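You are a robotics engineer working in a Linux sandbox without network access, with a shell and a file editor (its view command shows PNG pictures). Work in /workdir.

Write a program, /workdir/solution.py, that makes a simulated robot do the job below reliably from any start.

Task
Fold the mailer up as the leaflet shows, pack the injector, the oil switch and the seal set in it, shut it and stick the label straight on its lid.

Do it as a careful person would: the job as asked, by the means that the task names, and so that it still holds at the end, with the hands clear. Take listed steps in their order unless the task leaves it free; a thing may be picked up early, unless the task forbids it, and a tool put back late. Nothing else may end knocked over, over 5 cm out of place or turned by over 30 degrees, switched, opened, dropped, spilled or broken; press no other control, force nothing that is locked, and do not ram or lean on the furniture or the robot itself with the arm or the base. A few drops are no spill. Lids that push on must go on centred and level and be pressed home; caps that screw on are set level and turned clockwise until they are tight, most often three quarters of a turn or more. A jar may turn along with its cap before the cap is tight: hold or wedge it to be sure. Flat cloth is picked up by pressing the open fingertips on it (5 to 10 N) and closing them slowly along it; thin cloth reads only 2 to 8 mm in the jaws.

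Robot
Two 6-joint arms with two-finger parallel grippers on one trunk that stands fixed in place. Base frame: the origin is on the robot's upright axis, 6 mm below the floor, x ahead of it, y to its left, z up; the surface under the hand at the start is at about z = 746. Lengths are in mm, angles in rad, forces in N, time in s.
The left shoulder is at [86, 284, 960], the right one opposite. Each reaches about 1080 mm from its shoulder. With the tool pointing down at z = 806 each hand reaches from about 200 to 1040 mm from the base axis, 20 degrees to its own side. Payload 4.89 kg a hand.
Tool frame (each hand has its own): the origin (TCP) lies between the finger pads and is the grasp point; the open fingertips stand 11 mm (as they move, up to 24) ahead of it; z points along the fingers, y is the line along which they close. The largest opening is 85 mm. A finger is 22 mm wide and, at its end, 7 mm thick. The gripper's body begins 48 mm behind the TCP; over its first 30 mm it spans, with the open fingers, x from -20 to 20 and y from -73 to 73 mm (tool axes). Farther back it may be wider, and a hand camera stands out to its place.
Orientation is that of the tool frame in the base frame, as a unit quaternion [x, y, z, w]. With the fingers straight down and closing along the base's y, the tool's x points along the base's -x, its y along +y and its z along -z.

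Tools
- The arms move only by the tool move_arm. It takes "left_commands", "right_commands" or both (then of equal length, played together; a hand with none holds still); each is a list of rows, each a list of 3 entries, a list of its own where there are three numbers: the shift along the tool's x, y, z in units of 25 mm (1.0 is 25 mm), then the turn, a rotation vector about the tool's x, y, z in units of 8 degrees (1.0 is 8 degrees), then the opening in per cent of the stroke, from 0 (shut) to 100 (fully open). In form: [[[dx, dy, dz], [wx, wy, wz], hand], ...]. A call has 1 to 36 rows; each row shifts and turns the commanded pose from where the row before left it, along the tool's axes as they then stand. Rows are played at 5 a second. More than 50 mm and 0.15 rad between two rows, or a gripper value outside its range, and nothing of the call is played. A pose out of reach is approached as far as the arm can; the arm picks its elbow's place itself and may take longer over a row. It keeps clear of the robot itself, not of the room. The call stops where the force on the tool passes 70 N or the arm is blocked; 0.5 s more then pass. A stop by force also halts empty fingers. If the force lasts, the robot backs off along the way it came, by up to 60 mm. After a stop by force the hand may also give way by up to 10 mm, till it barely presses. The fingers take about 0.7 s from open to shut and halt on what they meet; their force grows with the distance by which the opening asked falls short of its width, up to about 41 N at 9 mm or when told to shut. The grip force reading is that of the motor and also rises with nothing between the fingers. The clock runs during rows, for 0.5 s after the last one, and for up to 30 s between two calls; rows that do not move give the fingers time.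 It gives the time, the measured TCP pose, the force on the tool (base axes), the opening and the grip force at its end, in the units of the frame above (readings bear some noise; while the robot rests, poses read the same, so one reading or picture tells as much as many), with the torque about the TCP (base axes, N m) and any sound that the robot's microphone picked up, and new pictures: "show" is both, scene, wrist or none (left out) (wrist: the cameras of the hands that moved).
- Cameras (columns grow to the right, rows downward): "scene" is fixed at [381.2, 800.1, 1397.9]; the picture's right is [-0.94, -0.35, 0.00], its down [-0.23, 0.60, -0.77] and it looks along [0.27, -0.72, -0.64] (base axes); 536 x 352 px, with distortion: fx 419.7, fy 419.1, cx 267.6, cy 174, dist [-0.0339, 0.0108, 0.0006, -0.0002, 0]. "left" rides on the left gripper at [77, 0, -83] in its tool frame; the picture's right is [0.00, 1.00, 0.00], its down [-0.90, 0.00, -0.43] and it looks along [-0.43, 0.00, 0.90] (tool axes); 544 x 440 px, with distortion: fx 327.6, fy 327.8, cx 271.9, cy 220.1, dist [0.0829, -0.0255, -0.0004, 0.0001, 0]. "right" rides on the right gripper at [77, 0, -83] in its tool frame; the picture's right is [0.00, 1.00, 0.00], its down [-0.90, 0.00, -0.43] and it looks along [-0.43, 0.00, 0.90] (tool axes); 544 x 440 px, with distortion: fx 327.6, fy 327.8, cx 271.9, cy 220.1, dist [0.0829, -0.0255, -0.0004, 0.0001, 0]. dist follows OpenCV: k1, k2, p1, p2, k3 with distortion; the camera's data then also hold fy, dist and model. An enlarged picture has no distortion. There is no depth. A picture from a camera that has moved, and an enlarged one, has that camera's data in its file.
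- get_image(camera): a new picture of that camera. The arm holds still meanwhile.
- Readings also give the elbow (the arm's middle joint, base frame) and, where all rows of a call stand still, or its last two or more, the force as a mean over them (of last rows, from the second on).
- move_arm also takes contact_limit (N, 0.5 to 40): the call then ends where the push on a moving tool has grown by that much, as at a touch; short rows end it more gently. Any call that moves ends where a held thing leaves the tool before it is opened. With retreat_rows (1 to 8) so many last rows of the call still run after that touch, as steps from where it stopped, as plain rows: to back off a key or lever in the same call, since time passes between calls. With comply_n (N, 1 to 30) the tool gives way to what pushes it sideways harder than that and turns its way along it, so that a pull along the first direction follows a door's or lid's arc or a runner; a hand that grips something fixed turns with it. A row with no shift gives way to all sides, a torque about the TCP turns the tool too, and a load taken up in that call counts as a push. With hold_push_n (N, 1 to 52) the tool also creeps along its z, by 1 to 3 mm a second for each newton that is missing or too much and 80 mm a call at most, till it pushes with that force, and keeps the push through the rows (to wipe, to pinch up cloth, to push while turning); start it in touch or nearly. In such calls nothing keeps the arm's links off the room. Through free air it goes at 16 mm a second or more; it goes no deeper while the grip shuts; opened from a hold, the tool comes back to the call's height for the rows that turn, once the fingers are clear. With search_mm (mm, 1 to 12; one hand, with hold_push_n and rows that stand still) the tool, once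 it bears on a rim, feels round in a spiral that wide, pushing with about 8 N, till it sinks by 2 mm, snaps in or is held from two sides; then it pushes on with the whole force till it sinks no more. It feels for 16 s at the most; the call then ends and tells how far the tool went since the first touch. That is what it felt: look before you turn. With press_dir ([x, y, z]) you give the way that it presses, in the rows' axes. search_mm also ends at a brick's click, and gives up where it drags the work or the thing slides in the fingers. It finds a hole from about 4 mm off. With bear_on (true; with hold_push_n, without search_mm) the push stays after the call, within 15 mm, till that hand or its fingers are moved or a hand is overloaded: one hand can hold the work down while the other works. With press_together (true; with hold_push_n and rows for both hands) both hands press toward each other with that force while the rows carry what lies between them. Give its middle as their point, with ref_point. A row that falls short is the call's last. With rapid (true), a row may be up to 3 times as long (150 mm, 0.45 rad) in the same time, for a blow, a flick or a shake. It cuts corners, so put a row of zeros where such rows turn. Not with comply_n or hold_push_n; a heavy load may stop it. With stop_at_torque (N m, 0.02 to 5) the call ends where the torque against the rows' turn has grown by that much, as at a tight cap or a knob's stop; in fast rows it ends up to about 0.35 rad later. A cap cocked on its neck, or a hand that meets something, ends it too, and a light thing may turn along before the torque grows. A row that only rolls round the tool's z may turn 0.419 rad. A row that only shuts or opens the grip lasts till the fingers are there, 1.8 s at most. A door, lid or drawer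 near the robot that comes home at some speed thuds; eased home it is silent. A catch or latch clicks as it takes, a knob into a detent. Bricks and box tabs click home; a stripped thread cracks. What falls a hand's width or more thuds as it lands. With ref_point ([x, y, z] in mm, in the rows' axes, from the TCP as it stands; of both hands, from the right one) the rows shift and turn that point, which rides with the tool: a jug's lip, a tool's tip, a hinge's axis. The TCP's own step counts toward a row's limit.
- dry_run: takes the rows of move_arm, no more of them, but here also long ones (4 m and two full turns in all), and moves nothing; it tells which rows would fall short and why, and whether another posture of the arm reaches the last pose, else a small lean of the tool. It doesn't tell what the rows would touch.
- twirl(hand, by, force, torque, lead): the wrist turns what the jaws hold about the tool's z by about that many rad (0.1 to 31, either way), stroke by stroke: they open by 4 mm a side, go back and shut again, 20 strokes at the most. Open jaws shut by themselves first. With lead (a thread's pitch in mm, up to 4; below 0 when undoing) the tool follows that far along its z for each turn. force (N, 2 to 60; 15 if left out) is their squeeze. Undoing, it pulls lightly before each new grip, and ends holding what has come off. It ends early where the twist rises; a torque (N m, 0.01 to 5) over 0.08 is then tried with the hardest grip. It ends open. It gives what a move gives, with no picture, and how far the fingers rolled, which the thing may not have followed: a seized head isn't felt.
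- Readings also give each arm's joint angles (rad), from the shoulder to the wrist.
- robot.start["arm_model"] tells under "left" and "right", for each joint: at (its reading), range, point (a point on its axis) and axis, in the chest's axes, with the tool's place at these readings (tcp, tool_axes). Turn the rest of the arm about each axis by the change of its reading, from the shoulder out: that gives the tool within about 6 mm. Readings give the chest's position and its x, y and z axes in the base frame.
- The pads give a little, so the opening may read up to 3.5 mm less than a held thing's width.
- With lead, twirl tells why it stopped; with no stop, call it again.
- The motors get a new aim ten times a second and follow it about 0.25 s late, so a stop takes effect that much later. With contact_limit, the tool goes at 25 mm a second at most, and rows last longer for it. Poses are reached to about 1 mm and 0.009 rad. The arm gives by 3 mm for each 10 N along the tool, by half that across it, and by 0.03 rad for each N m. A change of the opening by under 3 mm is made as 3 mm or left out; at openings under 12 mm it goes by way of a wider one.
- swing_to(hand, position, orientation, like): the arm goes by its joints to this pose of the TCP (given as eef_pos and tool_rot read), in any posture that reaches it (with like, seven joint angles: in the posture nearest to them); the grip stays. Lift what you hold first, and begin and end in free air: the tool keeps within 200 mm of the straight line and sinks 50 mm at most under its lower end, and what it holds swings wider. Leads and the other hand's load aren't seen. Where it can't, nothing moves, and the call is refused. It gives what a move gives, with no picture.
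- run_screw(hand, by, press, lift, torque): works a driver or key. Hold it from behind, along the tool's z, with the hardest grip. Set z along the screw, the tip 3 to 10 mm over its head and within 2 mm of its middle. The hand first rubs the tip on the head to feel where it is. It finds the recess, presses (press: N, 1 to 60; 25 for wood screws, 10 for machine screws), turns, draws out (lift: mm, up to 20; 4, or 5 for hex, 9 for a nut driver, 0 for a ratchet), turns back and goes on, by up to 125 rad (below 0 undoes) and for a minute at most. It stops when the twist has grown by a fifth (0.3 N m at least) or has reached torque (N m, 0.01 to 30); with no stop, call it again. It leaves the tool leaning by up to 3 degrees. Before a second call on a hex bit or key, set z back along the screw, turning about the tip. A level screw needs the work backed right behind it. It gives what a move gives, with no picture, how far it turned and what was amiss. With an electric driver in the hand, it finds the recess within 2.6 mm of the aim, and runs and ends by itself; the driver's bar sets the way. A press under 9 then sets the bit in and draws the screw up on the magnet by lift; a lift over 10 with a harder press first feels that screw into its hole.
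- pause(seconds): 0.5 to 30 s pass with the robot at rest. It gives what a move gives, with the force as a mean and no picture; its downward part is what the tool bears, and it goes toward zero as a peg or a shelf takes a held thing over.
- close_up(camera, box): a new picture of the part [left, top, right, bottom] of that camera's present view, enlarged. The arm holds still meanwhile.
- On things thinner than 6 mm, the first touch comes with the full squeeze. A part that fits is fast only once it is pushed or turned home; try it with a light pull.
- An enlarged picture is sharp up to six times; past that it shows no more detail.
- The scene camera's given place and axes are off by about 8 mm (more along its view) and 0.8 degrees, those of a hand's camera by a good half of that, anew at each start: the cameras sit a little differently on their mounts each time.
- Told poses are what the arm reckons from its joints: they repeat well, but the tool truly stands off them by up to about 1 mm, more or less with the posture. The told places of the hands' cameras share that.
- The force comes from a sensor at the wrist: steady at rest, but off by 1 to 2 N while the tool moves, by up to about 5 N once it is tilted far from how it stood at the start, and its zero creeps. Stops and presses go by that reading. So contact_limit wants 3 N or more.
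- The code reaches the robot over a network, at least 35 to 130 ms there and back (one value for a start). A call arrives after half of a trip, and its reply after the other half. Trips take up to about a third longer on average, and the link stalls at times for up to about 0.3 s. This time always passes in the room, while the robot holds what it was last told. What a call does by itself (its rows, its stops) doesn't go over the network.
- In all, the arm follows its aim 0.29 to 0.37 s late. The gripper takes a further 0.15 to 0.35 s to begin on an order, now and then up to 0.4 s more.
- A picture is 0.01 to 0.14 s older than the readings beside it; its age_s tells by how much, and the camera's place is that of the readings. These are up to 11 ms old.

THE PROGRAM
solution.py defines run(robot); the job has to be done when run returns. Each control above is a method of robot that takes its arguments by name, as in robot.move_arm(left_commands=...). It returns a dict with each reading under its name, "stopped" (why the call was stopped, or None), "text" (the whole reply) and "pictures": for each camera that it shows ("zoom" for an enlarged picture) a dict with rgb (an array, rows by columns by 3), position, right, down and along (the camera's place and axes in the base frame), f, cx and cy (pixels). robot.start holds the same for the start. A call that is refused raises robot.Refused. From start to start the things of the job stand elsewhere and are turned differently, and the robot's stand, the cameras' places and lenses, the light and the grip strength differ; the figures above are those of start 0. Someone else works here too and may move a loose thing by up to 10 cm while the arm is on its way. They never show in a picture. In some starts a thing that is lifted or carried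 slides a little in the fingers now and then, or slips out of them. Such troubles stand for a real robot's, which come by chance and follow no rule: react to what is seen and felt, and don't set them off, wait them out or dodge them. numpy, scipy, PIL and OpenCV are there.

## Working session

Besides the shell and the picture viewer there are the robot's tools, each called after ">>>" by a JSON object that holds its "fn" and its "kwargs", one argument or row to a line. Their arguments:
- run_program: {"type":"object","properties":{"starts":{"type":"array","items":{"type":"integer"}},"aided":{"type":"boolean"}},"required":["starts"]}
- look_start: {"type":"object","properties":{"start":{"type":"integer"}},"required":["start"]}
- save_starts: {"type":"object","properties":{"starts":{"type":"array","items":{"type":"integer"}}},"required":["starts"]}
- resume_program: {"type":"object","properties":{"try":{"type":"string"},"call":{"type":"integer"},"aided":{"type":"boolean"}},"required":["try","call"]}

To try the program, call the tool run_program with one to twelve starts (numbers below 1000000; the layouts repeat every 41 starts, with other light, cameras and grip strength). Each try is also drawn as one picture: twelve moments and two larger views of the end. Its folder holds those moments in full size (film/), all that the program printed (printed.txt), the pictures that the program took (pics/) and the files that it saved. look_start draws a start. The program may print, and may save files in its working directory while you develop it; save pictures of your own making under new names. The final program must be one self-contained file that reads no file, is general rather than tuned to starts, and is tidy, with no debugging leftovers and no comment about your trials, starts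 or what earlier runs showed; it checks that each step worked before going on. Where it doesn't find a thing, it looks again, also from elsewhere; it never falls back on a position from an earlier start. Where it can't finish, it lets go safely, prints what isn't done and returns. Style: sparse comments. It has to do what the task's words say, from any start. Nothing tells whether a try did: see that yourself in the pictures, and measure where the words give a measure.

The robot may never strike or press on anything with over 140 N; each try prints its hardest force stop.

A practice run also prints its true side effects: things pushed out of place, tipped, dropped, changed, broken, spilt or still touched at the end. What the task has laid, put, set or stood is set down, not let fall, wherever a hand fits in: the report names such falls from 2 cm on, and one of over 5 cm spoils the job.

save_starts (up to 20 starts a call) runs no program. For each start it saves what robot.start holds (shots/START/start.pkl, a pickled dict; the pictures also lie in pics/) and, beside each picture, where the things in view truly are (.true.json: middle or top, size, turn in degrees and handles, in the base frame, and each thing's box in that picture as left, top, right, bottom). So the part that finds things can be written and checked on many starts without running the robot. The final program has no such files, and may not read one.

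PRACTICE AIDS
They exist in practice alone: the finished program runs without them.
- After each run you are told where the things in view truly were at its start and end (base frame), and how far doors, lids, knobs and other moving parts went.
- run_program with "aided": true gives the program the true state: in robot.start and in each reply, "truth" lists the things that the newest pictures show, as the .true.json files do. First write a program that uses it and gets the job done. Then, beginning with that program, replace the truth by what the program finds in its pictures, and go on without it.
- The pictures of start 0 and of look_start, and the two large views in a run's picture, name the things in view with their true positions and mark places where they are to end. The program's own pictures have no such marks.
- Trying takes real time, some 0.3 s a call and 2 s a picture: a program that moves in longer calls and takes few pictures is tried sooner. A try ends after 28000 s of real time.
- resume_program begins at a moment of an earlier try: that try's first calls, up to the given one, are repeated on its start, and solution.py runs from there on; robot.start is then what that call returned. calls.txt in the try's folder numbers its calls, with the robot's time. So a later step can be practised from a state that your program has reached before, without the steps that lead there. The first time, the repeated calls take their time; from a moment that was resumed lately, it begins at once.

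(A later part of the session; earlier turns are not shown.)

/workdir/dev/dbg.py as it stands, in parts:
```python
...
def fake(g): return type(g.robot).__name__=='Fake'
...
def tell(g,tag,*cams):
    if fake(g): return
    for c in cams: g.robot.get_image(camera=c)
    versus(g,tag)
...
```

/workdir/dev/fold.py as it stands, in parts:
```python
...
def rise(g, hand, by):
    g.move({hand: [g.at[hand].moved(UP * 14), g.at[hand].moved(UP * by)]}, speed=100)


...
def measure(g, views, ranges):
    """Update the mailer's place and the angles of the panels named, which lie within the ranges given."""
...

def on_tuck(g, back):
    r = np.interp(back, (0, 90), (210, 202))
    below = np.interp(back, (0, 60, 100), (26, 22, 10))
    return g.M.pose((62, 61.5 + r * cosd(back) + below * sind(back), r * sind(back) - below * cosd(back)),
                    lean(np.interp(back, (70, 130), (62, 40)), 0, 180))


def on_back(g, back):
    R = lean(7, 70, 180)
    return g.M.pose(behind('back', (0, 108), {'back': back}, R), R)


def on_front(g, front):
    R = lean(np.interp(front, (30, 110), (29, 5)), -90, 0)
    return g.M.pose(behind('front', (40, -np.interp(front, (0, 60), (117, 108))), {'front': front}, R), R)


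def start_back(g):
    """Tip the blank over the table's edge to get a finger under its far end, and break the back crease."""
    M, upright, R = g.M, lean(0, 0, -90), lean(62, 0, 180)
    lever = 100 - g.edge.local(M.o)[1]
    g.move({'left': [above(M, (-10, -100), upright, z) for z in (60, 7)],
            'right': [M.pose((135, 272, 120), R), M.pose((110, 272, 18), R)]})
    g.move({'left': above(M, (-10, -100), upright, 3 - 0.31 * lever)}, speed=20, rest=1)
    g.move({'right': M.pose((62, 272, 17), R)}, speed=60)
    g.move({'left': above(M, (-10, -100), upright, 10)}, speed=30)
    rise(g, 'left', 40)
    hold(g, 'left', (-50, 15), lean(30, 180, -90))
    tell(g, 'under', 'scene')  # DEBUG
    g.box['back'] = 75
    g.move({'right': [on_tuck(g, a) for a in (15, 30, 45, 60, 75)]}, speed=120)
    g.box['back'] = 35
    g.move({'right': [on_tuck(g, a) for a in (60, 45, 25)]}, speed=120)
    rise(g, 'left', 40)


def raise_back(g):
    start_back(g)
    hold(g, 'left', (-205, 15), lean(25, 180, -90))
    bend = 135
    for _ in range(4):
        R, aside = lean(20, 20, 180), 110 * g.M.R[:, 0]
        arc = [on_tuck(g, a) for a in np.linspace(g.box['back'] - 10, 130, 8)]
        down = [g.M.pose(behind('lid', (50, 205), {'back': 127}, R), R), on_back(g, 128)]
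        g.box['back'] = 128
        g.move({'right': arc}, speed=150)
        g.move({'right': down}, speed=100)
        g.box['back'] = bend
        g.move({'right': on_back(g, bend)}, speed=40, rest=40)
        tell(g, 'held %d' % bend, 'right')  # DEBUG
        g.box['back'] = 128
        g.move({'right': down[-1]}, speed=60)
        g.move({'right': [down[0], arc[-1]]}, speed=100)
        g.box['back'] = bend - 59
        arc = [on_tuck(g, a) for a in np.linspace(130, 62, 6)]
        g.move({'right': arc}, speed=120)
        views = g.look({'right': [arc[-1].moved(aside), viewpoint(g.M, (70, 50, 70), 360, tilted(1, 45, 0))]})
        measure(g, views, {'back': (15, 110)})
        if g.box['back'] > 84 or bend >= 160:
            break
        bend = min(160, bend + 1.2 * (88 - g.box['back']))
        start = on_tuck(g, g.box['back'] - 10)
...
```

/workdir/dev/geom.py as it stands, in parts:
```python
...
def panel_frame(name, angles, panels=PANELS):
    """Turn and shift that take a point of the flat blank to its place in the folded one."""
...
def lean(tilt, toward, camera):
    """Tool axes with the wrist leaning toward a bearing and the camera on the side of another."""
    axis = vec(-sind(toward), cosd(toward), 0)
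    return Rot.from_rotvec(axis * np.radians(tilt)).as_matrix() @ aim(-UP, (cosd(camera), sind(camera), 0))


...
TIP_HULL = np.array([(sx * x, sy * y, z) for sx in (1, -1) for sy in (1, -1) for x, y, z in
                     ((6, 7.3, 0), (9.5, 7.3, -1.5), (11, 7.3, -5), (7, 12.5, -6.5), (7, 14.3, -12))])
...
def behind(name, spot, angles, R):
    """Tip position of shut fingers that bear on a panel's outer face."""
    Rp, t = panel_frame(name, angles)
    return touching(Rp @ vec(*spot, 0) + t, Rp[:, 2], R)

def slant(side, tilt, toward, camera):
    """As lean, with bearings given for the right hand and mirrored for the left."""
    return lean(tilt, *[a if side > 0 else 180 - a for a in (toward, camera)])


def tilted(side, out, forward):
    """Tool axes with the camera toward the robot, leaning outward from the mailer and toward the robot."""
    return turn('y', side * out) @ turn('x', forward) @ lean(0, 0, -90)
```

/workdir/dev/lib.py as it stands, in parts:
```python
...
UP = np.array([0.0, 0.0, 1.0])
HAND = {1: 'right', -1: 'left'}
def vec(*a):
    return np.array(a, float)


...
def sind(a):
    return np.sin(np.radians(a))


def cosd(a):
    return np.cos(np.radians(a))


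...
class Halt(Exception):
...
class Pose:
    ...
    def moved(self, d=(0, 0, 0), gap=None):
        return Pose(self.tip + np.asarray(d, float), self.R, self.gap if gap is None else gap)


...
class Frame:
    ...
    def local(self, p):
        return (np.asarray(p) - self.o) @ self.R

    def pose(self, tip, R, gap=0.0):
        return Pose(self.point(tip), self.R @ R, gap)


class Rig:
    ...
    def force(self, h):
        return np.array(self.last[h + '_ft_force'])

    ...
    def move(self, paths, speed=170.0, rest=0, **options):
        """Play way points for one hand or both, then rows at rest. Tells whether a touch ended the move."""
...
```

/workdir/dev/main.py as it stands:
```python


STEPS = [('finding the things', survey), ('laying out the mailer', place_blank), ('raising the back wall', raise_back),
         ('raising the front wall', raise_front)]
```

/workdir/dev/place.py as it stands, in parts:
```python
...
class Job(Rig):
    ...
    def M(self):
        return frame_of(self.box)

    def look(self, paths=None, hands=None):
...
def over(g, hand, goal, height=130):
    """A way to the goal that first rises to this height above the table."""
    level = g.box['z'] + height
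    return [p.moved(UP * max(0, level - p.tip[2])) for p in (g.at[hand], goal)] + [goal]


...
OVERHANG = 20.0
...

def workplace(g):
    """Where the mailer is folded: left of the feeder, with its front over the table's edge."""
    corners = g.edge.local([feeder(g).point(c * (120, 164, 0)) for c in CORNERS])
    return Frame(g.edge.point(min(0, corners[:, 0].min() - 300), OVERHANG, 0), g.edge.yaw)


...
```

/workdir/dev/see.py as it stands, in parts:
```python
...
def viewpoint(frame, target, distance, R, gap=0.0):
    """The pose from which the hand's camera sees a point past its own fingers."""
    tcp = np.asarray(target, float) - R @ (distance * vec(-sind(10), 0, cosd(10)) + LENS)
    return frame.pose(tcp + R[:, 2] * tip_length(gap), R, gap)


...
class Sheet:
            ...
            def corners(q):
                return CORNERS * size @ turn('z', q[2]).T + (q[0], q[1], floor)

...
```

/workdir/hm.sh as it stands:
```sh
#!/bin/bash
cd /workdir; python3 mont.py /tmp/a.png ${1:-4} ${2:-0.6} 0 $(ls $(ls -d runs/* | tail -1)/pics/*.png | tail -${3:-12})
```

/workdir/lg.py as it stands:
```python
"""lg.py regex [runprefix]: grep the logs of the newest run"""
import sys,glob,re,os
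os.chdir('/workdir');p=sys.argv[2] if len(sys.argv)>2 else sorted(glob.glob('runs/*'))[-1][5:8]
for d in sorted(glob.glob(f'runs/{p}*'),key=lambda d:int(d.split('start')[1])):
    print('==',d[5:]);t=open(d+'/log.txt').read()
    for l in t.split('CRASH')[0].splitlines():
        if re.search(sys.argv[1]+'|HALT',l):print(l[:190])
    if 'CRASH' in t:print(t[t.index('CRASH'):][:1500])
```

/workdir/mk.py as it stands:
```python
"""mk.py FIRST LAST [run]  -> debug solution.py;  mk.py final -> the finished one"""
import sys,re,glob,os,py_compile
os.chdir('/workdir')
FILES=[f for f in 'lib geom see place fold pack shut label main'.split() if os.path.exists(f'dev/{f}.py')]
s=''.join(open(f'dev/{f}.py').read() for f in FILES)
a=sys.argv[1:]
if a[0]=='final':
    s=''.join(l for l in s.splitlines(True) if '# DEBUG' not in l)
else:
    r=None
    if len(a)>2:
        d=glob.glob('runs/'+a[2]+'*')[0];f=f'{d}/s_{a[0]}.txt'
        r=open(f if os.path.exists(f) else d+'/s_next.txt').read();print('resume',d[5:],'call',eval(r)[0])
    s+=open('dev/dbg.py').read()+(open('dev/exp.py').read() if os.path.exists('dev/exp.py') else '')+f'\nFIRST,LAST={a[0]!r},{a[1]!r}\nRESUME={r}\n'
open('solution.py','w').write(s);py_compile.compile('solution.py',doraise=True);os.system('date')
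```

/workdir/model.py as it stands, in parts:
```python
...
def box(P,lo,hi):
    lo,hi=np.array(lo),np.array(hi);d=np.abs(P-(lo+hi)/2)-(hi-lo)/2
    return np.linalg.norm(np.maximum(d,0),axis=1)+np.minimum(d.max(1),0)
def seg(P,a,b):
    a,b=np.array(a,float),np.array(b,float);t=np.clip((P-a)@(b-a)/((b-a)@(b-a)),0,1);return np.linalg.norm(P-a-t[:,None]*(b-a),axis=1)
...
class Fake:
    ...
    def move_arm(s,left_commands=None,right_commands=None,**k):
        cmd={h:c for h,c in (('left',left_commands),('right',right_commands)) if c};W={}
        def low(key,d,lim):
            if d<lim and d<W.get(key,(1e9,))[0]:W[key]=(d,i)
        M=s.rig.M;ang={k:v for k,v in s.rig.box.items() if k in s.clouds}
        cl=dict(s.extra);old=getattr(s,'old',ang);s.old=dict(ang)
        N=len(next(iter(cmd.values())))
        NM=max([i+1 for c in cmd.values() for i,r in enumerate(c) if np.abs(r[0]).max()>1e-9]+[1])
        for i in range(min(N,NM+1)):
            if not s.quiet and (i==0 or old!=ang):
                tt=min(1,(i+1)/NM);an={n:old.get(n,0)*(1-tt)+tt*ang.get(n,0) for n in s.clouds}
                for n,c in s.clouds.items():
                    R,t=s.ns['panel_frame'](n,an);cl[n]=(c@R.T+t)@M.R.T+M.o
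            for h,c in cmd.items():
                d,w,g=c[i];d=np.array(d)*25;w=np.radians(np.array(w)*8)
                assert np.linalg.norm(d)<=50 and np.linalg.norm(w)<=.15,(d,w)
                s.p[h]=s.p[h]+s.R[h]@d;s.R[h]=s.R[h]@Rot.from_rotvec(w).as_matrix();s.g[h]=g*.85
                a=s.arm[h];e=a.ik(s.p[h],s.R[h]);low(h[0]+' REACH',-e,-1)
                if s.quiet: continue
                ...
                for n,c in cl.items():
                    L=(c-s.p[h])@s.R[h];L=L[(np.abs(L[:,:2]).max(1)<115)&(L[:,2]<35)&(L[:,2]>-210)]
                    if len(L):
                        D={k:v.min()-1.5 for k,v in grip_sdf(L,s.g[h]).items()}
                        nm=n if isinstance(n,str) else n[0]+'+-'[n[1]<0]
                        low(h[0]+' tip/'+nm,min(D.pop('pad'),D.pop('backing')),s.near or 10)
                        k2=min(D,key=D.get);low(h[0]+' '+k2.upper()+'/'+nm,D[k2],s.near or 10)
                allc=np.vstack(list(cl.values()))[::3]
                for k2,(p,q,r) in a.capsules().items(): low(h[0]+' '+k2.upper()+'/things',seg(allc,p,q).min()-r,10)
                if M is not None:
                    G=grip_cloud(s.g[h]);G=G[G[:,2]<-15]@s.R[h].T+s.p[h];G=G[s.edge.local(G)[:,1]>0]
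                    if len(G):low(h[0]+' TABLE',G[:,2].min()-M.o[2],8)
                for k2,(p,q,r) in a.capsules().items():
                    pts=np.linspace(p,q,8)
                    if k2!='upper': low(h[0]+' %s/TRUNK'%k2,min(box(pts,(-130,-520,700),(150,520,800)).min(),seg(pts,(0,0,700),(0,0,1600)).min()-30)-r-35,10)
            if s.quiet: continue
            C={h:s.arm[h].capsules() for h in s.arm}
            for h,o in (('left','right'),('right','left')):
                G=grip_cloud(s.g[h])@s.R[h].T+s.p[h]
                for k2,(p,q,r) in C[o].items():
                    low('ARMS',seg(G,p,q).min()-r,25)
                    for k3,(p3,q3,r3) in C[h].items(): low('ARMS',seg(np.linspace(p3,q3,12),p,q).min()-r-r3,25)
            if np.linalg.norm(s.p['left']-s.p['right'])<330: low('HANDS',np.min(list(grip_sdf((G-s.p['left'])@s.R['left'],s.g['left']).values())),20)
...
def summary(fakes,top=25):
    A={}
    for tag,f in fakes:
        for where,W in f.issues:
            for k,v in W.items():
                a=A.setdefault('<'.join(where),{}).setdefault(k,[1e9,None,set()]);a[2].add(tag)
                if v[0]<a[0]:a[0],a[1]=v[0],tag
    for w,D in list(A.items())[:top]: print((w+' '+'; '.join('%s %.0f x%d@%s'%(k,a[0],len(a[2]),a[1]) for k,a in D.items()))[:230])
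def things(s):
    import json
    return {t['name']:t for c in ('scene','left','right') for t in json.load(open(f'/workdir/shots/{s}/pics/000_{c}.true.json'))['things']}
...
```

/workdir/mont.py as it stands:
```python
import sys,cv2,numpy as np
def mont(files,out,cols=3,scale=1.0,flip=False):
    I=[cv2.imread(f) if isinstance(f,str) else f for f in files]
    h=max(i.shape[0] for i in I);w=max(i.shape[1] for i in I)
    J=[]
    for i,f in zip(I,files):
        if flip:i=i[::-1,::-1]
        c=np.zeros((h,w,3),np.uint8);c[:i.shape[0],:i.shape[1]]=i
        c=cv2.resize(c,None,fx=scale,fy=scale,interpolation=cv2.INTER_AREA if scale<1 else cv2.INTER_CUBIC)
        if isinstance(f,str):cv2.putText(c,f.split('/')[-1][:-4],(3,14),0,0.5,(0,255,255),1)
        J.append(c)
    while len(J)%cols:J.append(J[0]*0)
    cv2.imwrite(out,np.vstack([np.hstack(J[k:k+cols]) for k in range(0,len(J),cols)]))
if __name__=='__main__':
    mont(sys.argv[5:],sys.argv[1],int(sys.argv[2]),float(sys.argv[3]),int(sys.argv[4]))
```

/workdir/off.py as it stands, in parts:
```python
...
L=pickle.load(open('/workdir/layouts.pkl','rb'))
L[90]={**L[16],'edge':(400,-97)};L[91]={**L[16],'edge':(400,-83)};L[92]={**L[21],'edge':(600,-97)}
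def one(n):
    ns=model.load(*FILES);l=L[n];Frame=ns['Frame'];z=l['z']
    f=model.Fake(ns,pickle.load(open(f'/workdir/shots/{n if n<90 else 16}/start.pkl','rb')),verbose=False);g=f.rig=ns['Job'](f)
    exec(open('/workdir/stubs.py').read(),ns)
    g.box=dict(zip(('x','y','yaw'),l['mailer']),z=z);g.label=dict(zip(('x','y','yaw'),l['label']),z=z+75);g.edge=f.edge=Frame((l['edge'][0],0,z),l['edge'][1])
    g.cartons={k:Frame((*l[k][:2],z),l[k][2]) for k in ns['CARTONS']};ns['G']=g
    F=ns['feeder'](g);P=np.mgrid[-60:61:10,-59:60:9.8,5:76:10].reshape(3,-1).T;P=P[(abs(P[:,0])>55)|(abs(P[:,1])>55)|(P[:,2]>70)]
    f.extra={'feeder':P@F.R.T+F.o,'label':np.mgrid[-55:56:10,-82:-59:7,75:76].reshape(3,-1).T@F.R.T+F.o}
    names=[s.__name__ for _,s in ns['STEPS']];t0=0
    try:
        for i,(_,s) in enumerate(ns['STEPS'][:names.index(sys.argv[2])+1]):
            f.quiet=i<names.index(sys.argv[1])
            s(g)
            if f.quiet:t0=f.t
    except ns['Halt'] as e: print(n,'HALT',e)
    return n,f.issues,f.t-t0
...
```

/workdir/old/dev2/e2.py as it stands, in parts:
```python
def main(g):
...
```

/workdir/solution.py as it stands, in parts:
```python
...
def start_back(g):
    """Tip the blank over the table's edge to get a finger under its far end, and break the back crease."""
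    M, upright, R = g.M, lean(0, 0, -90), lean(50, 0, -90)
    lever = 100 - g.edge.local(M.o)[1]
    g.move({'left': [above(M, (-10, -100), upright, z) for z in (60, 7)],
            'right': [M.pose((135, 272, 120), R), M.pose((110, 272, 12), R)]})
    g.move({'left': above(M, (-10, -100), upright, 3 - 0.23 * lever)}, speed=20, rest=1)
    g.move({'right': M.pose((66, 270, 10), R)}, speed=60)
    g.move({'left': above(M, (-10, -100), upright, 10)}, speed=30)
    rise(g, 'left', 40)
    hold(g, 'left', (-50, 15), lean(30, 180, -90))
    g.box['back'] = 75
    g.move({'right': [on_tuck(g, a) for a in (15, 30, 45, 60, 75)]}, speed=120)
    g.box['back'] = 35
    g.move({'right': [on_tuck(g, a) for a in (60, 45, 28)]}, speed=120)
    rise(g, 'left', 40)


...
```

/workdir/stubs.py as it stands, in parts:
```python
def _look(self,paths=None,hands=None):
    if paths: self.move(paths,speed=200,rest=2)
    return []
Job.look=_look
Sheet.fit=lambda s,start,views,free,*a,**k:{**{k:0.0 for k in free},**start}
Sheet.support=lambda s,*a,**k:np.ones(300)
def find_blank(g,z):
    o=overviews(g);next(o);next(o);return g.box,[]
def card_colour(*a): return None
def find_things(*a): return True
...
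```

```bash
cd /workdir && python3 - <<'E'
s=open('dev/fold.py').read()
a=s.index("def on_tuck");b=s.index("def on_back(")
s=s[:a]+'''def on_tuck(g, back):
    """The slanted fingers bear on the right rim of the tuck flap."""
    r, below = np.interp(back, (0, 90), (208, 194)), 16 + 16 * max(0, cosd(back))
    return g.M.pose((69, 61.5 + r * cosd(back) + below * sind(back), r * sind(back) - below * cosd(back)),
                    lean(46, 0, 180))


'''+s[b:]
s=s.replace("lean(62, 0, 180)","lean(46, 0, 180)").replace("(110, 272, 18)","(110, 272, 14)").replace("(62, 272, 17)","(69, 272, 12)").replace("(60, 45, 25)","(60, 45, 28)")
s=s.replace("    g.move({'right': M.pose((69, 272, 12), R)}, speed=60)\n","    tell(g, 'tipped', 'scene')  # DEBUG\n    g.move({'right': M.pose((69, 272, 12), R)}, speed=60)\n    tell(g, 'in', 'scene')  # DEBUG\n")
s=s.replace("    g.box['back'] = 35\n","    tell(g, 'up', 'scene')  # DEBUG\n    g.box['back'] = 35\n")
open('dev/fold.py','w').write(s)
s=open('model.py').read()
s=s.replace("""                    pts=np.linspace(p,q,8)
                    if k2!='upper'""","""                    pts=np.linspace(p,q,8);E=s.edge.local(pts);low(h[0]+' %s/TABLE'%k2,np.hypot(np.minimum(E[:,1],0),np.maximum(E[:,2],0)).min()-r,20)
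                    if k2!='upper'""")
s=s.replace("seg(allc,p,q).min()-r,10)","seg(allc,p,q).min()-r,15)")
open('model.py','w').write(s)
E
python3 off.py raise_back raise_back;python3 mk.py raise_back raise_front 029_start21
```

```text
start_back:15<raise_back:1 r KNUCKLE/tuck 1 x29@6
start_back:18<raise_back:1 r KNUCKLE/tuck 0 x29@15; r LINK/tuck 2 x29@0
time [82, 83, 82, 82, 83, 83, 82, 82, 83, 82, 82, 83, 83, 82, 82, 82, 83, 83, 82, 82, 83, 82, 82, 83, 83, 83, 83, 82, 83]
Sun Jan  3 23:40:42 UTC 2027
resume 029_start21 call 50
```

>>> {"fn": "resume_program", "kwargs": {
  "try": "029_start21",
  "call": 50,
  "aided": true
}}

```text
start 21: the program ran to its end; ended at 234 s after 63 calls; force stops 0; side effects: sk mailer is still touched; picture: runs/030_start21/film.png
truly, at the start (base frame, mm): mailer middle [715.0, 86.0, 735.0], turned -105.0 degrees; injector middle [881.0, 350.0, 744.0], turned -52.0 degrees; mailer inside top [718.0, 85.0, 736.0], turned -105.0 degrees; oil switch middle [975.0, 455.0, 749.0], turned 34.0 degrees; seal set middle [660.0, 366.0, 744.0], turned -56.0 degrees; label middle [801.0, -289.0, 808.0], turned -69.0 degrees; mailer right front ear middle [594.0, -13.0, 735.0], turned to -0.0 degrees (shut 90.0, open 0.0); mailer right inner wall middle [662.0, -108.0, 735.0], turned to 0.0 degrees (shut 90.0, open 0.0); mailer right wall top middle [671.0, -76.0, 735.0], turned to 0.0 degrees (shut 90.0, open 0.0); mailer right outer wall middle [680.0, -43.0, 735.0], turned to 0.0 degrees (shut 90.0, open 0.0); mailer right back ear middle [769.0, -60.0, 735.0], turned to 0.0 degrees (shut 90.0, open 0.0); mailer left front ear middle [660.0, 233.0, 735.0], turned to -0.0 degrees (shut 90.0, open 0.0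); mailer front wall middle [626.0, 110.0, 735.0], turned to 0.0 degrees (shut 90.0, open 0.0); mailer left inner wall middle [767.0, 281.0, 735.0], turned to 0.0 degrees (shut 90.0, open 0.0); mailer left wall top middle [758.0, 249.0, 735.0], turned to 0.0 degrees (shut 90.0, open 0.0); mailer left outer wall middle [749.0, 216.0, 735.0], turned to 0.0 degrees (shut 90.0, open 0.0)
truly, at the end (base frame, mm): mailer middle [606.0, 81.0, 735.0], turned -82.0 degrees; injector middle [881.0, 350.0, 744.0], turned -52.0 degrees; mailer inside top [610.0, 81.0, 736.0], turned -82.0 degrees; oil switch middle [911.0, 488.0, 749.0], turned 34.0 degrees; seal set middle [692.0, 403.0, 744.0], turned -57.0 degrees; label middle [801.0, -289.0, 808.0], turned -69.0 degrees; mailer back wall middle [670.0, 89.0, 765.0], turned to 85.7 degrees (shut 90.0, open 0.0); mailer left outer wall middle [588.0, 213.0, 735.0], turned to 0.0 degrees (shut 90.0, open 0.0); mailer front wall middle [544.0, 72.0, 765.0], turned to 87.0 degrees (shut 90.0, open 0.0); mailer left back ear middle [657.0, 216.0, 764.0], turned to -10.1 degrees (shut 90.0, open 0.0); mailer left front ear middle [520.0, 197.0, 764.0], turned to -13.1 degrees (shut 90.0, open 0.0); mailer right lid wing middle [691.0, -23.0, 857.0], turned to 0.0 degrees (shut 90.0, open 0.0); mailer left wall top middle [583.0, 247.0, 735.0], turned to -0.2 degrees (shut 90.0, open 0.0); mailer lid middle [675.0, 90.0, 856.0], turned to 1.2 degrees (shut 90.0, open 0.0); mailer left lid wing middle [659.0, 204.0, 857.0], turned to 0.0 degrees (shut 90.0, open 0.0); mailer left inner wall middle [579.0, 280.0, 735.0], turned to 0.3 degrees (shut 90.0, open 0.0)
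truly, parts that move: mailer right front ear turns from 90 (shut) to 0 (open) degrees: -0 at the start, -27.9 to -0 on the way, -13.1 at the end; mailer right inner wall turns from 90 (shut) to 0 (open) degrees: 0 at the start, 0 to 0 on the way, 0 at the end; mailer right wall top turns from 90 (shut) to 0 (open) degrees: 0 at the start, 0 to 0 on the way, 0 at the end; mailer right outer wall turns from 90 (shut) to 0 (open) degrees: 0 at the start, 0 to 0 on the way, 0 at the end; mailer right back ear turns from 90 (shut) to 0 (open) degrees: 0 at the start, -24.9 to 0 on the way, -10.1 at the end; mailer left front ear turns from 90 (shut) to 0 (open) degrees: -0 at the start, -27.9 to -0 on the way, -13.1 at the end; mailer front wall turns from 90 (shut) to 0 (open) degrees: 0 at the start, -0.5 to 146.9 on the way, 87 at the end; mailer left inner wall turns from 90 (shut) to 0 (open) degrees: 0 at the start, 0 to 0.4 on the way, 0.3 at the end
```

```bash
cd /workdir && python3 lg.py '^[^t]|stop|heard'
```

```text
== 030_start21
STAGE raise_back 50 t=81
SEE tipped err 0.5,-1.4,6.4 -0.6d t19 | 
SEE in err -0.7,-3.3,6.4 0.4d t19 | 
SEE under err -0.6,-2.3,0.4 1.4d t0 | back=7 lid=5
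SEE up err -0.6,-2.3,0.4 1.4d t0 | back=67 lid=10
SEE held 135 err -0.7,-3.3,0.4 1.4d t0 | back=129
SEE measure 0.96 err 0.9,-0.6,0.4 -0.4d t0 back=73/73 | 
SEE held 153 err 0.7,-2.6,0.4 -0.4d t0 | Lbe=-16 Rbe=-16 back=143
SEE measure 0.97 err 0.7,0.0,0.4 0.4d t0 back=83/84 Rbe=-3/? | Lbe=-3
SEE held 159 err 0.4,-2.9,0.4 -0.6d t0 | Lbe=-25 Rbe=-25 back=147
SEE measure 0.91 err 0.8,-0.3,0.4 0.3d t0 back=86/86 Rbe=-10/? | Lbe=-10
STAGE raise_front 99 t=202
SEE held 159 err 0.3,4.8,0.4 2.3d t0 | Lbe=-10 Rbe=-10 Rfe=-28 back=86 front=147
SEE measure 1.00 err -0.1,-1.6,0.4 0.6d t0 front=86/87 back=86/86 | Lbe=-10 Lfe=-13
DONE 110 t=233
SEE end err -0.1,-1.6,0.4 0.6d t0 | Lbe=-10 Lfe=-13 back=86
```

```bash
cd /workdir && python3 - <<'E'
s=open('dev/fold.py').read()
s=s.replace("0.31 * lever","0.28 * lever")
for t in ('tipped','in','under'): s=s.replace("    tell(g, '%s', 'scene')  # DEBUG\n"%t,"")
s=s.replace("""    return g.M.pose(behind('back', (0, 108), {'back': back}, R), R)
""","""    return on_wall(g, 'back', (0, 108), back, R)
""").replace("""    return g.M.pose(behind('front', (40, -np.interp(front, (0, 60), (117, 108))), {'front': front}, R), R)
""","""    return on_wall(g, 'front', (40, -np.interp(front, (0, 60), (117, 108))), front, R)
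""").replace("def on_back(g","""def on_wall(g, name, spot, angle, R):
    \"\"\"Near the end of a wall's travel the push goes straight down, so that the blank stays put.\"\"\"
    return g.M.pose(behind(name, spot, {name: min(angle, 148)}, R) - UP * 0.9 * max(0, angle - 148), R)


def on_back(g""").replace("bend = 135\n","bend = 150\n")
s+='''

def on_ear(g, side, end, angle):
    wall = 'back' if end > 0 else 'front'
    ear = wall + ' ear', side
    R = slant(side, 45 if end > 0 else 30, end * np.interp(angle, (0, 70, 160), (20, -5, -27)), -90)
    return g.M.pose(behind(ear, (side * 140, end * 79), {wall: 86, ear: angle}, R), R)


def backed_off(pose, by):
    return pose.moved(-by * pose.R[:, 2])


def look_at_side(g, side):
    return g.look({HAND[side]: viewpoint(g.M, (side * 90, 5, 30), 290, tilted(side, 28, 0))})


def fold_ears(g, side):
    hand = HAND[side]
    ears = {1: ('back ear', side), -1: ('front ear', side)}
    bends = {1: 154, -1: 154}
    for _ in range(4):
        for end, bend in bends.items():
            start = g.box.get(ears[end], 0) - 20
            first = on_ear(g, side, end, start)
            g.move({hand: [backed_off(first, 90), first]})
            g.box[ears[end]] = bend
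            g.move({hand: [on_ear(g, side, end, a) for a in np.linspace(start, bend, 10)]}, speed=70, rest=30)
            tell(g, 'held %d' % bend, hand)  # DEBUG
            g.box[ears[end]] = 90
            g.move({hand: [on_ear(g, side, end, a) for a in np.linspace(bend, 60, 6)]}, speed=70)
            g.move({hand: backed_off(g.at[hand], 90)})
        measure(g, look_at_side(g, side), {ear: (-20, 125) for ear in ears.values()})
        bends = {end: min(170, bend + 1.3 * (93 - g.box[ears[end]])) for end, bend in bends.items()
                 if g.box[ears[end]] < 86}
        if not bends:
            return


def on_flap(g, side, outer, curl):
    """The inner finger bears on the side flap, and the outer one backs the wall once the flap curls over."""
    total = outer + curl
    R = tilted(side, np.interp(total, (30, 100, 200, 260), (32, 14, 14, 0)),
               np.interp(total, (30, 100, 220), (-12, 15, 38)))
    Rp, t = panel_frame(('inner', side), {('outer', side): outer, ('top', side): curl / 2, ('inner', side): curl / 2})
    out = R[:, 1] * np.sign(R[0, 1] * side)
    hull = np.vstack([TIP_HULL, TIP_HULL * (1, 0, 1)]) @ R.T
    depth = (hull[hull @ out < 0.1] @ Rp[:, 2]).max()
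    corner = t + Rp @ vec(side * np.interp(total, (10, 60, 100, 260), (226, 213, 211, 201)),
                          np.interp(total, (30, 100, 220), (-46, -15, 32)), -depth)
    gap = np.interp(curl, (10, 60), (0, 1)) * max(0.0, (105.5 - side * corner[0]) / abs(out[0]))
    return g.M.pose(corner + out * gap / 2, R, gap)


def roll_side(g, side):
    hand = HAND[side]
    under, out = on_flap(g, side, 0, 0).moved(UP * -8), side * g.M.R[:, 0]
    g.move({hand: [under.moved(20 * out + UP * 90), under.moved(20 * out + UP * 5)]})
    g.move({hand: under}, speed=60)
    for steps, speed in (([(a, min(a, 10)) for a in range(0, 91, 15)], 80),
                         ([(90, a) for a in (30, 50, 70, 90, 105, 120, 135, 150, 165, 176)], 50)):
        outer, curl = steps[-1]
        g.box.update({('outer', side): outer, ('top', side): curl / 2, ('inner', side): curl / 2})
        g.move({hand: [on_flap(g, side, *step) for step in steps]}, speed=speed)
        tell(g, 'flap %d F%.0f' % (curl, g.force(hand)[2]), hand, 'scene')  # DEBUG
    R = tilted(side, 0, 38)
    g.move({hand: g.M.pose((side * 100, 32, 30), R, 8)}, rest=4)
    # The palm presses on the rolled edge until both tabs click into their slots.
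    for z in (7, 2, -2, -6):
        g.move({hand: g.M.pose((side * 100, 32, z), R, 8)}, speed=20, rest=1)
        if g.force(hand)[2] > 50 or g.clicks > 1:
            break
    g.move({hand: [g.M.pose((side * 100, 32, 24), R, 8), g.M.pose((side * 100, 32, 30), R, 30)]}, rest=2)
    if g.clicks < 2 and not fake(g):
        raise Halt('the tabs of the %s wall did not click home' % hand)
    g.box.update({(n, side): 90 for n in ('top', 'inner', 'front ear', 'back ear')}, front=88, back=88)
    g.move({hand: backed_off(g.at[hand], 90)})


def grip_wall(g, side):
    R = tilted(side, 0, 0)
    g.move({HAND[side]: [g.M.pose((side * 100, -8, z), R, 40) for z in (95, 32)]})
    g.move({HAND[side]: g.at[HAND[side]].moved(gap=0)}, rest=4)


def right_wall(g):
    fold_ears(g, 1)
    g.clicks = 0
    roll_side(g, 1)
    rise(g, 'left', 30)
    g.move({'left': g.M.pose((-160, 0, 130), tilted(-1, 30, 0))})


def left_wall(g):
    grip_wall(g, 1)
    measure(g, look_at_side(g, -1), {(n, -1): (-25, 10) for n in ('front ear', 'back ear')})
    fold_ears(g, -1)
    g.clicks = 0
    roll_side(g, -1)
'''
open('dev/fold.py','w').write(s)
s=open('dev/main.py').read()
s=s.replace("raise_front)]","raise_front), ('rolling in the right wall', right_wall),\n         ('rolling in the left wall', left_wall)]")
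open('dev/main.py','w').write(s)
E
python3 off.py right_wall left_wall 0 2 16 21 23 90 91 92
```

```text
fold_ears:10<right_wall:1 r CAM/front ear+ 2 x8@0; r SBOX/wing+ -2 x8@2; r KNUCKLE/back ear+ 4 x8@91; r LINK/back ear+ 2 x8@91; r JOINT2 4 x1@2; r SHOULDER -4 x1@2
fold_ears:13<right_wall:1 r CAM/front ear+ 2 x8@0; r SBOX/wing+ -2 x8@2; r LINK/front ear+ 1 x8@0; r LINK/back ear+ 2 x8@91; r KNUCKLE/back ear+ 3 x8@91
roll_side:3<right_wall:3 r TABLE 8 x8@90
roll_side:4<right_wall:3 r TABLE 3 x8@90
roll_side:9<right_wall:3 r LINK/outer+ 2 x8@0; r LINK/top+ 2 x8@0; r LINK/inner+ 4 x8@23
roll_side:12<right_wall:3 r KNUCKLE/outer+ 1 x8@0; r KNUCKLE/top+ 0 x8@23; r LINK/inner+ 0 x8@23
roll_side:15<right_wall:3 r LINK/outer+ 1 x8@0; r LINK/top+ 0 x8@23; r KNUCKLE/inner+ -0 x8@23; r KNUCKLE/top+ 0 x8@23; r PALM/outer+ -12 x8@90; r PALM/top+ -12 x8@21; r LINK/inner+ -1 x8@23; r PALM/front ear+ -12 x8@90; r PALM/in
roll_side:18<right_wall:3 r LINK/outer+ 1 x8@0; r LINK/top+ 0 x8@23; r LINK/inner+ -0 x8@23
fold_ears:10<left_wall:3 l CAM/front ear- 1 x8@92; l REACH -111 x3@91; l JOINT2 0 x5@0; l SHOULDER -30 x5@91; l LINK/back ear- 3 x8@91
fold_ears:13<left_wall:3 l CAM/front ear- 1 x8@92; l LINK/front ear- 3 x8@21; l LINK/back ear- 3 x8@91; l JOINT2 0 x1@91; l SHOULDER -30 x1@91; l REACH -9 x1@91
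fold_ears:8<left_wall:3 l JOINT2 0 x5@0; l SHOULDER -63 x5@91; l REACH -111 x3@91
roll_side:3<left_wall:5 l TABLE 4 x8@92
roll_side:4<left_wall:5 l TABLE -1 x8@92
roll_side:9<left_wall:5 l TABLE 7 x8@92; l LINK/outer- 2 x8@91; l LINK/top- 2 x8@91; l LINK/inner- 4 x8@90; l SHOULDER -28 x3@91; l JOINT2 0 x2@91; l REACH -2 x1@91
roll_side:12<left_wall:5 l LINK/outer- 1 x8@91; l LINK/top- 0 x8@90; l KNUCKLE/inner- 0 x8@90; l JOINT2 4 x1@91; l SHOULDER 1 x1@91
roll_side:15<left_wall:5 l KNUCKLE/outer- 1 x8@91; l KNUCKLE/top- 0 x8@90; l KNUCKLE/inner- -1 x8@90; l LINK/outer- 1 x8@91; l LINK/inner- -0 x8@90; l PALM/front ear- -12 x8@23; l PALM/outer- -12 x8@23; l PALM/top- -12 x8@21; l PA
roll_side:18<left_wall:5 l KNUCKLE/outer- 1 x8@91; l KNUCKLE/top- 0 x8@90; l KNUCKLE/inner- -0 x8@90; l SHOULDER 2 x1@91; l JOINT2 4 x1@91
roll_side:22<left_wall:5 l SHOULDER -29 x4@91; l JOINT2 0 x3@16; l REACH -17 x3@90
fold_ears:8<right_wall:1 r JOINT2 1 x1@2; r SHOULDER -25 x1@2
fold_ears:14<left_wall:3 l JOINT2 2 x1@91; l SHOULDER -15 x1@91
time [112, 112, 112, 112, 112, 112, 112, 112]
```

```bash
cd /workdir && python3 - <<'E'
s=open('dev/fold.py').read()
s=s.replace("(-46, -15, 32)","(-53, -15, 32)")
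s=s.replace("""    R = slant(side, 45 if end > 0 else 30, end * np.interp(angle, (0, 70, 160), (20, -5, -27)), -90)
""","""    R = tilted(side, 44 if end > 0 else np.interp(angle, (0, 70), (5, 22)),
               np.interp(angle, (0, 70, 160), (-19, 4, 23) if end > 0 else (6, -3, -14)))
""")
s=s.replace("""    g.move({hand: backed_off(g.at[hand], 90)})


def grip_wall""","""    g.move({hand: g.M.pose((side * 100, 10, 95), tilted(side, 0, 20), 30)})


def grip_wall""")
s=s.replace("""def right_wall(g):""","""def shift_box(g, side, goal):
    \"\"\"Slide the box by the wall that is gripped.\"\"\"
    grip = g.at[HAND[side]]
    pose = goal.pose(g.M.local(grip.tip), g.M.R.T @ grip.R)
    g.box.update(x=goal.o[0], y=goal.o[1], yaw=goal.yaw)
    g.move({HAND[side]: pose}, speed=70, rest=1)


def right_wall(g):""").replace("""    grip_wall(g, 1)
""","""    grip_wall(g, 1)
    shift_box(g, 1, workplace(g, 170, OVERHANG - 3))
""").replace("(-160, 0, 130), tilted(-1, 30, 0)","(-150, 10, 130), tilted(-1, 25, 0)")
open('dev/fold.py','w').write(s)
s=open('dev/place.py').read()
s=s.replace('''def workplace(g):
    """Where the mailer is folded: left of the feeder, with its front over the table's edge."""''','''def workplace(g, room=300, depth=OVERHANG):
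    """A place for the mailer with this much room to the feeder, this far behind the table's edge."""''').replace("min(0, corners[:, 0].min() - 300), OVERHANG, 0)","min(280, corners[:, 0].min()) - room, depth, 0)")
open('dev/place.py','w').write(s)
s=open('off.py').read()
s=s.replace("def one(n)","L[93]={**L[2],'edge':(400,-97)}\ndef one(n)")
open('off.py','w').write(s)
s=open('model.py').read()
s=s.replace("""    for w,D in list(A.items())[:top]: print((w+' '+'; '.join('%s %.0f x%d@%s'%(k,a[0],len(a[2]),a[1]) for k,a in D.items()))[:230])""","""    for w,D in list(A.items())[:top]:
        D={k:a for k,a in D.items() if not re.search(os.environ.get('SKIP','^$'),w+' '+k)}
        if D: print((w+' '+'; '.join('%s %.0f'%(k,a[0])+(' x%d@%s'%(len(a[2]),a[1]) if len(a[2])<len(fakes) else '') for k,a in D.items()))[:230])""")
s=s.replace("M=s.rig.M;ang=","M=M1=s.rig.M;M0=getattr(s,'M0',M);s.M0=M;ang=").replace("(i==0 or old!=ang):","(i==0 or old!=ang or (M0.o!=M1.o).any()):").replace("tt=min(1,(i+1)/NM);","tt=min(1,(i+1)/NM);M=s.ns['Frame'](M0.o+tt*(M1.o-M0.o),M0.yaw+tt*s.ns['wrap'](M1.yaw-M0.yaw)) if np.linalg.norm(M1.o-M0.o)<300 and ang else M1;")
open('model.py','w').write(s)
E
export SKIP='roll_side.*(LINK|KNUCKLE|PALM)'; python3 off.py right_wall left_wall 0 2 16 21 23 90 91 92 93
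```

```text
fold_ears:10<right_wall:1 r LINK/wing+ 3; r CAM/front ear+ 1; r SBOX/wing+ -3; r LINK/back ear+ 1; r W3/things 12
fold_ears:13<right_wall:1 r CAM/front ear+ 1; r LINK/front ear+ 1; r SBOX/wing+ -3; r W3/things 12; r LINK/back ear+ 1
fold_ears:10<left_wall:4 l CAM/front ear- -2; l LINK/back ear- 2; l SBOX/wing- 4
fold_ears:13<left_wall:4 l CAM/front ear- -2; l LINK/front ear- 3; l LINK/back ear- 2; l SBOX/wing- 4
time [117, 117, 117, 117, 117, 117, 117, 117, 117]
```

```bash
cd /workdir && sed -i 's/tilted(side, 44 if end > 0 else np.interp(angle, (0, 70), (5, 22)),/tilted(side, np.interp(angle, (0, 70, 160), (44, 42, 28) if end > 0 else (5, 22, 22)),/; s/(-19, 4, 23) if end > 0 else (6, -3, -14)/(-17, 8, 24) if end > 0 else (6, -3, -18)/; s/= bend - 59/= bend - 63/' dev/fold.py && export SKIP='roll_side.*(LINK|KNUCKLE|PALM)'; python3 off.py right_wall left_wall 0 21 90 91 92 93; python3 mk.py right_wall left_wall 030
```

```text
fold_ears:10<right_wall:1 r LINK/back ear+ 0; r SBOX/wing+ -0; r W3/things 13
fold_ears:13<right_wall:1 r SBOX/wing+ -1; r W3/things 13; r LINK/back ear+ 0
fold_ears:10<left_wall:4 l LINK/back ear- -0; l SBOX/wing- -2; l W3/things 11
fold_ears:13<left_wall:4 l SBOX/wing- -2; l W3/things 11; l LINK/back ear- -0
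time [117, 117, 117, 117, 117, 117]
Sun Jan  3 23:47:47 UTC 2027
resume 030_start21 call 110
```

```bash
cd /workdir && sed -i 's/(-17, 8, 24) if end/(-17, 8, 28) if end/; s/(44, 42, 28) if/(44, 40, 33) if/; s/(side \* 140, end \* 79)/(side * 143, end * 80)/' dev/fold.py && export SKIP='roll_side.*(LINK|KNUCKLE|PALM)'; python3 off.py right_wall left_wall 0 21 90 91 92 93; python3 mk.py right_wall left_wall 030
```

```text
fold_ears:10<right_wall:1 r KNUCKLE/back ear+ 4; r LINK/back ear+ -2; r SBOX/wing+ -2; r W3/things 12
fold_ears:13<right_wall:1 r SBOX/wing+ -2; r W3/things 12; r LINK/back ear+ -1
fold_ears:10<left_wall:4 l KNUCKLE/back ear- 4; l SBOX/wing- -4; l LINK/back ear- -2; l W3/things 9; l SBOX/lid 4
fold_ears:13<left_wall:4 l SBOX/lid 4; l SBOX/wing- -4; l W3/things 9; l LINK/back ear- -2; l KNUCKLE/back ear- 3
time [122, 122, 122, 122, 122, 122]
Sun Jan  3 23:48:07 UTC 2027
resume 030_start21 call 110
```

>>> {"fn": "resume_program", "kwargs": {
  "try": "030_start21",
  "call": 110,
  "aided": true
}}

```text
start 21: the program ran to its end; ended at 366 s after 65 calls; force stops 0; side effects: sk mailer right side is still touched; sk mailer right inner is still touched; sk mailer left inner is still touched; picture: runs/031_start21/film.png
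truly, at the start (base frame, mm): mailer middle [715.0, 86.0, 735.0], turned -105.0 degrees; injector middle [881.0, 350.0, 744.0], turned -52.0 degrees; mailer inside top [718.0, 85.0, 736.0], turned -105.0 degrees; oil switch middle [975.0, 455.0, 749.0], turned 34.0 degrees; seal set middle [660.0, 366.0, 744.0], turned -56.0 degrees; label middle [801.0, -289.0, 808.0], turned -69.0 degrees; mailer right front ear middle [594.0, -13.0, 735.0], turned to -0.0 degrees (shut 90.0, open 0.0); mailer right inner wall middle [662.0, -108.0, 735.0], turned to 0.0 degrees (shut 90.0, open 0.0); mailer right wall top middle [671.0, -76.0, 735.0], turned to 0.0 degrees (shut 90.0, open 0.0); mailer right outer wall middle [680.0, -43.0, 735.0], turned to 0.0 degrees (shut 90.0, open 0.0); mailer right back ear middle [769.0, -60.0, 735.0], turned to 0.0 degrees (shut 90.0, open 0.0); mailer left front ear middle [660.0, 233.0, 735.0], turned to -0.0 degrees (shut 90.0, open 0.0); mailer front wall middle [626.0, 110.0, 735.0], turned to 0.0 degrees (shut 90.0, open 0.0); mailer left inner wall middle [767.0, 281.0, 735.0], turned to 0.0 degrees (shut 90.0, open 0.0); mailer left wall top middle [758.0, 249.0, 735.0], turned to 0.0 degrees (shut 90.0, open 0.0); mailer left outer wall middle [749.0, 216.0, 735.0], turned to 0.0 degrees (shut 90.0, open 0.0)
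truly, at the end (base frame, mm): mailer middle [622.0, -49.0, 735.0], turned -84.0 degrees; injector middle [881.0, 350.0, 744.0], turned -52.0 degrees; mailer inside top [626.0, -48.0, 737.0], turned -84.0 degrees; oil switch middle [911.0, 488.0, 749.0], turned 34.0 degrees; seal set middle [692.0, 403.0, 744.0], turned -57.0 degrees; label middle [801.0, -289.0, 808.0], turned -69.0 degrees; mailer right wall top middle [633.0, -148.0, 797.0], turned to 83.7 degrees (shut 90.0, open 0.0); mailer left wall top middle [612.0, 52.0, 796.0], turned to 88.7 degrees (shut 90.0, open 0.0); mailer left outer wall middle [612.0, 55.0, 766.0], turned to 88.9 degrees (shut 90.0, open 0.0); mailer left inner wall middle [614.0, 39.0, 768.0], turned to 74.0 degrees (shut 90.0, open 0.0); mailer right inner wall middle [632.0, -145.0, 767.0], turned to 96.8 degrees (shut 90.0, open 0.0); mailer right outer wall middle [633.0, -152.0, 766.0], turned to 89.6 degrees (shut 90.0, open 0.0); mailer right front ear middle [598.0, -152.0, 766.0], turned to 89.5 degrees (shut 90.0, open 0.0); mailer left front ear middle [578.0, 47.0, 765.0], turned to 89.5 degrees (shut 90.0, open 0.0); mailer left lid wing middle [675.0, 72.0, 857.0], turned to 0.0 degrees (shut 90.0, open 0.0); mailer right lid wing middle [698.0, -156.0, 858.0], turned to 0.0 degrees (shut 90.0, open 0.0)
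truly, parts that move: mailer right front ear turns from 90 (shut) to 0 (open) degrees: -0 at the start, -27.9 to 151.2 on the way, 89.5 at the end; mailer right inner wall turns from 90 (shut) to 0 (open) degrees: 0 at the start, -0.1 to 112.8 on the way, 96.8 at the end; mailer right wall top turns from 90 (shut) to 0 (open) degrees: 0 at the start, 0 to 84.1 on the way, 83.7 at the end; mailer right outer wall turns from 90 (shut) to 0 (open) degrees: 0 at the start, 0 to 90.1 on the way, 89.6 at the end; mailer right back ear turns from 90 (shut) to 0 (open) degrees: 0 at the start, -24.9 to 154.4 on the way, 89.5 at the end; mailer left front ear turns from 90 (shut) to 0 (open) degrees: -0 at the start, -13.1 to 157.3 on the way, 89.5 at the end; mailer front wall turns from 90 (shut) to 0 (open) degrees: 0 at the start, -0.5 to 146.9 on the way, 88.3 at the end; mailer left inner wall turns from 90 (shut) to 0 (open) degrees: 0 at the start, 0 to 74.1 on the way, 74 at the end
```

```bash
cd /workdir && python3 lg.py '^[^t]|stop|heard'
```

```text
== 031_start21
STAGE right_wall 110 t=234
SEE held 154 err -0.1,-1.6,0.4 0.6d t0 | Lbe=-10 Rbe=154 Rfe=-13 back=81
SEE held 154 err -0.1,-1.6,0.4 0.6d t0 | Lbe=-10 Rfe=151 back=81 front=81
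SEE measure 1.00 err -0.2,0.3,0.4 0.1d t0 front=81/81 back=81/81 Rfe=90/? Rbe=91/? | Lbe=-10 Lfe=-13
SEE flap 10 F1 err -0.2,0.3,0.4 0.1d t0 | Lbe=-10 Rinner=6 Rtop=7 back=81 front=81
SEE flap 176 F13 err -0.2,0.3,0.4 0.1d t0 | Lbe=-10 Rinner=105 Rtop=66 back=82 front=82
t=290.6 | r 100,32,14 e 0,0,16 F 1,-4,39 g 9.5 heard: click, click
STAGE left_wall 140 t=297
SEE measure 0.83 err -0.3,0.9,0.4 0.1d t0 front=88/88 back=87/88 Rfe=90/90 Rbe=90/90 Router=89/90 Rtop=90/84 Rinner=90/96 Lfe=-13/? Lbe=-10/? | 
SEE held 154 err -0.2,1.9,0.4 0.1d t0 | Lbe=152 Rinner=96 Rtop=84
SEE held 154 err -0.3,0.9,0.4 0.1d t0 | Lfe=157 Rinner=96 Rtop=84
SEE measure 0.79 err -0.6,1.4,0.4 0.2d t0 front=88/88 back=87/88 Rfe=90/90 Rbe=90/90 Router=89/90 Rtop=90/84 Rinner=90/96 Lfe=94/? Lbe=90/? | 
SEE flap 10 F0 err -0.5,2.4,0.4 0.2d t0 | Linner=6 Ltop=7 Rinner=97 Rtop=84
SEE flap 176 F15 err -0.3,4.4,0.4 -0.8d t0 | Linner=60 Ltop=99 Rinner=97 Rtop=84
HALT the tabs of the left wall did not click home
SEE end err -0.6,1.4,0.4 0.2d t0 | Linner=74 Rinner=97 Rtop=84
```

```bash
cd /workdir && python3 lg.py . | grep -A8 'flap 10' | cut -c1-120; ./hm.sh 3 0.8 3
```

```text
SEE flap 10 F1 err -0.2,0.3,0.4 0.1d t0 | Lbe=-10 Rinner=6 Rtop=7 back=81 front=81
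t=284.0 | r 97,32,38 e -1,0,5 F -4,-2,13 g 14.8
SEE flap 176 F13 err -0.2,0.3,0.4 0.1d t0 | Lbe=-10 Rinner=105 Rtop=66 back=82 front=82
t=285.9 | r 100,33,32 e 0,1,2 F -1,-1,9 g 9.5
t=288.1 | r 100,32,16 e 0,0,9 F -1,-1,25 g 9.5
t=289.4 | r 100,32,15 e 0,0,13 F 0,-5,33 g 9.5
t=290.6 | r 100,32,14 e 0,0,16 F 1,-4,39 g 9.5 heard: click, click
t=292.1 | r 101,32,28 e 1,0,-2 F -1,0,2 g 30.0
t=293.7 | r 100,10,93 e 0,0,-2 F -1,0,2 g 30.0
--
SEE flap 10 F0 err -0.5,2.4,0.4 0.2d t0 | Linner=6 Ltop=7 Rinner=97 Rtop=84
t=357.1 | l -95,31,40 e 4,-1,7 F 6,-2,15 g 20.0
SEE flap 176 F15 err -0.3,4.4,0.4 -0.8d t0 | Linner=60 Ltop=99 Rinner=97 Rtop=84
t=359.0 | l -96,31,40 e 4,-1,10 F 8,-2,21 g 19.5
t=361.2 | l -94,31,30 e 6,-1,23 F 7,0,46 g 22.8
t=362.5 | l -93,32,26 e 7,0,24 F 9,-3,47 g 24.5
t=363.7 | l -93,32,24 e 7,0,26 F 8,0,52 g 24.5
t=365.2 | l -98,30,30 e 2,-2,0 F 3,0,0 g 30.5
HALT the tabs of the left wall did not click home
```

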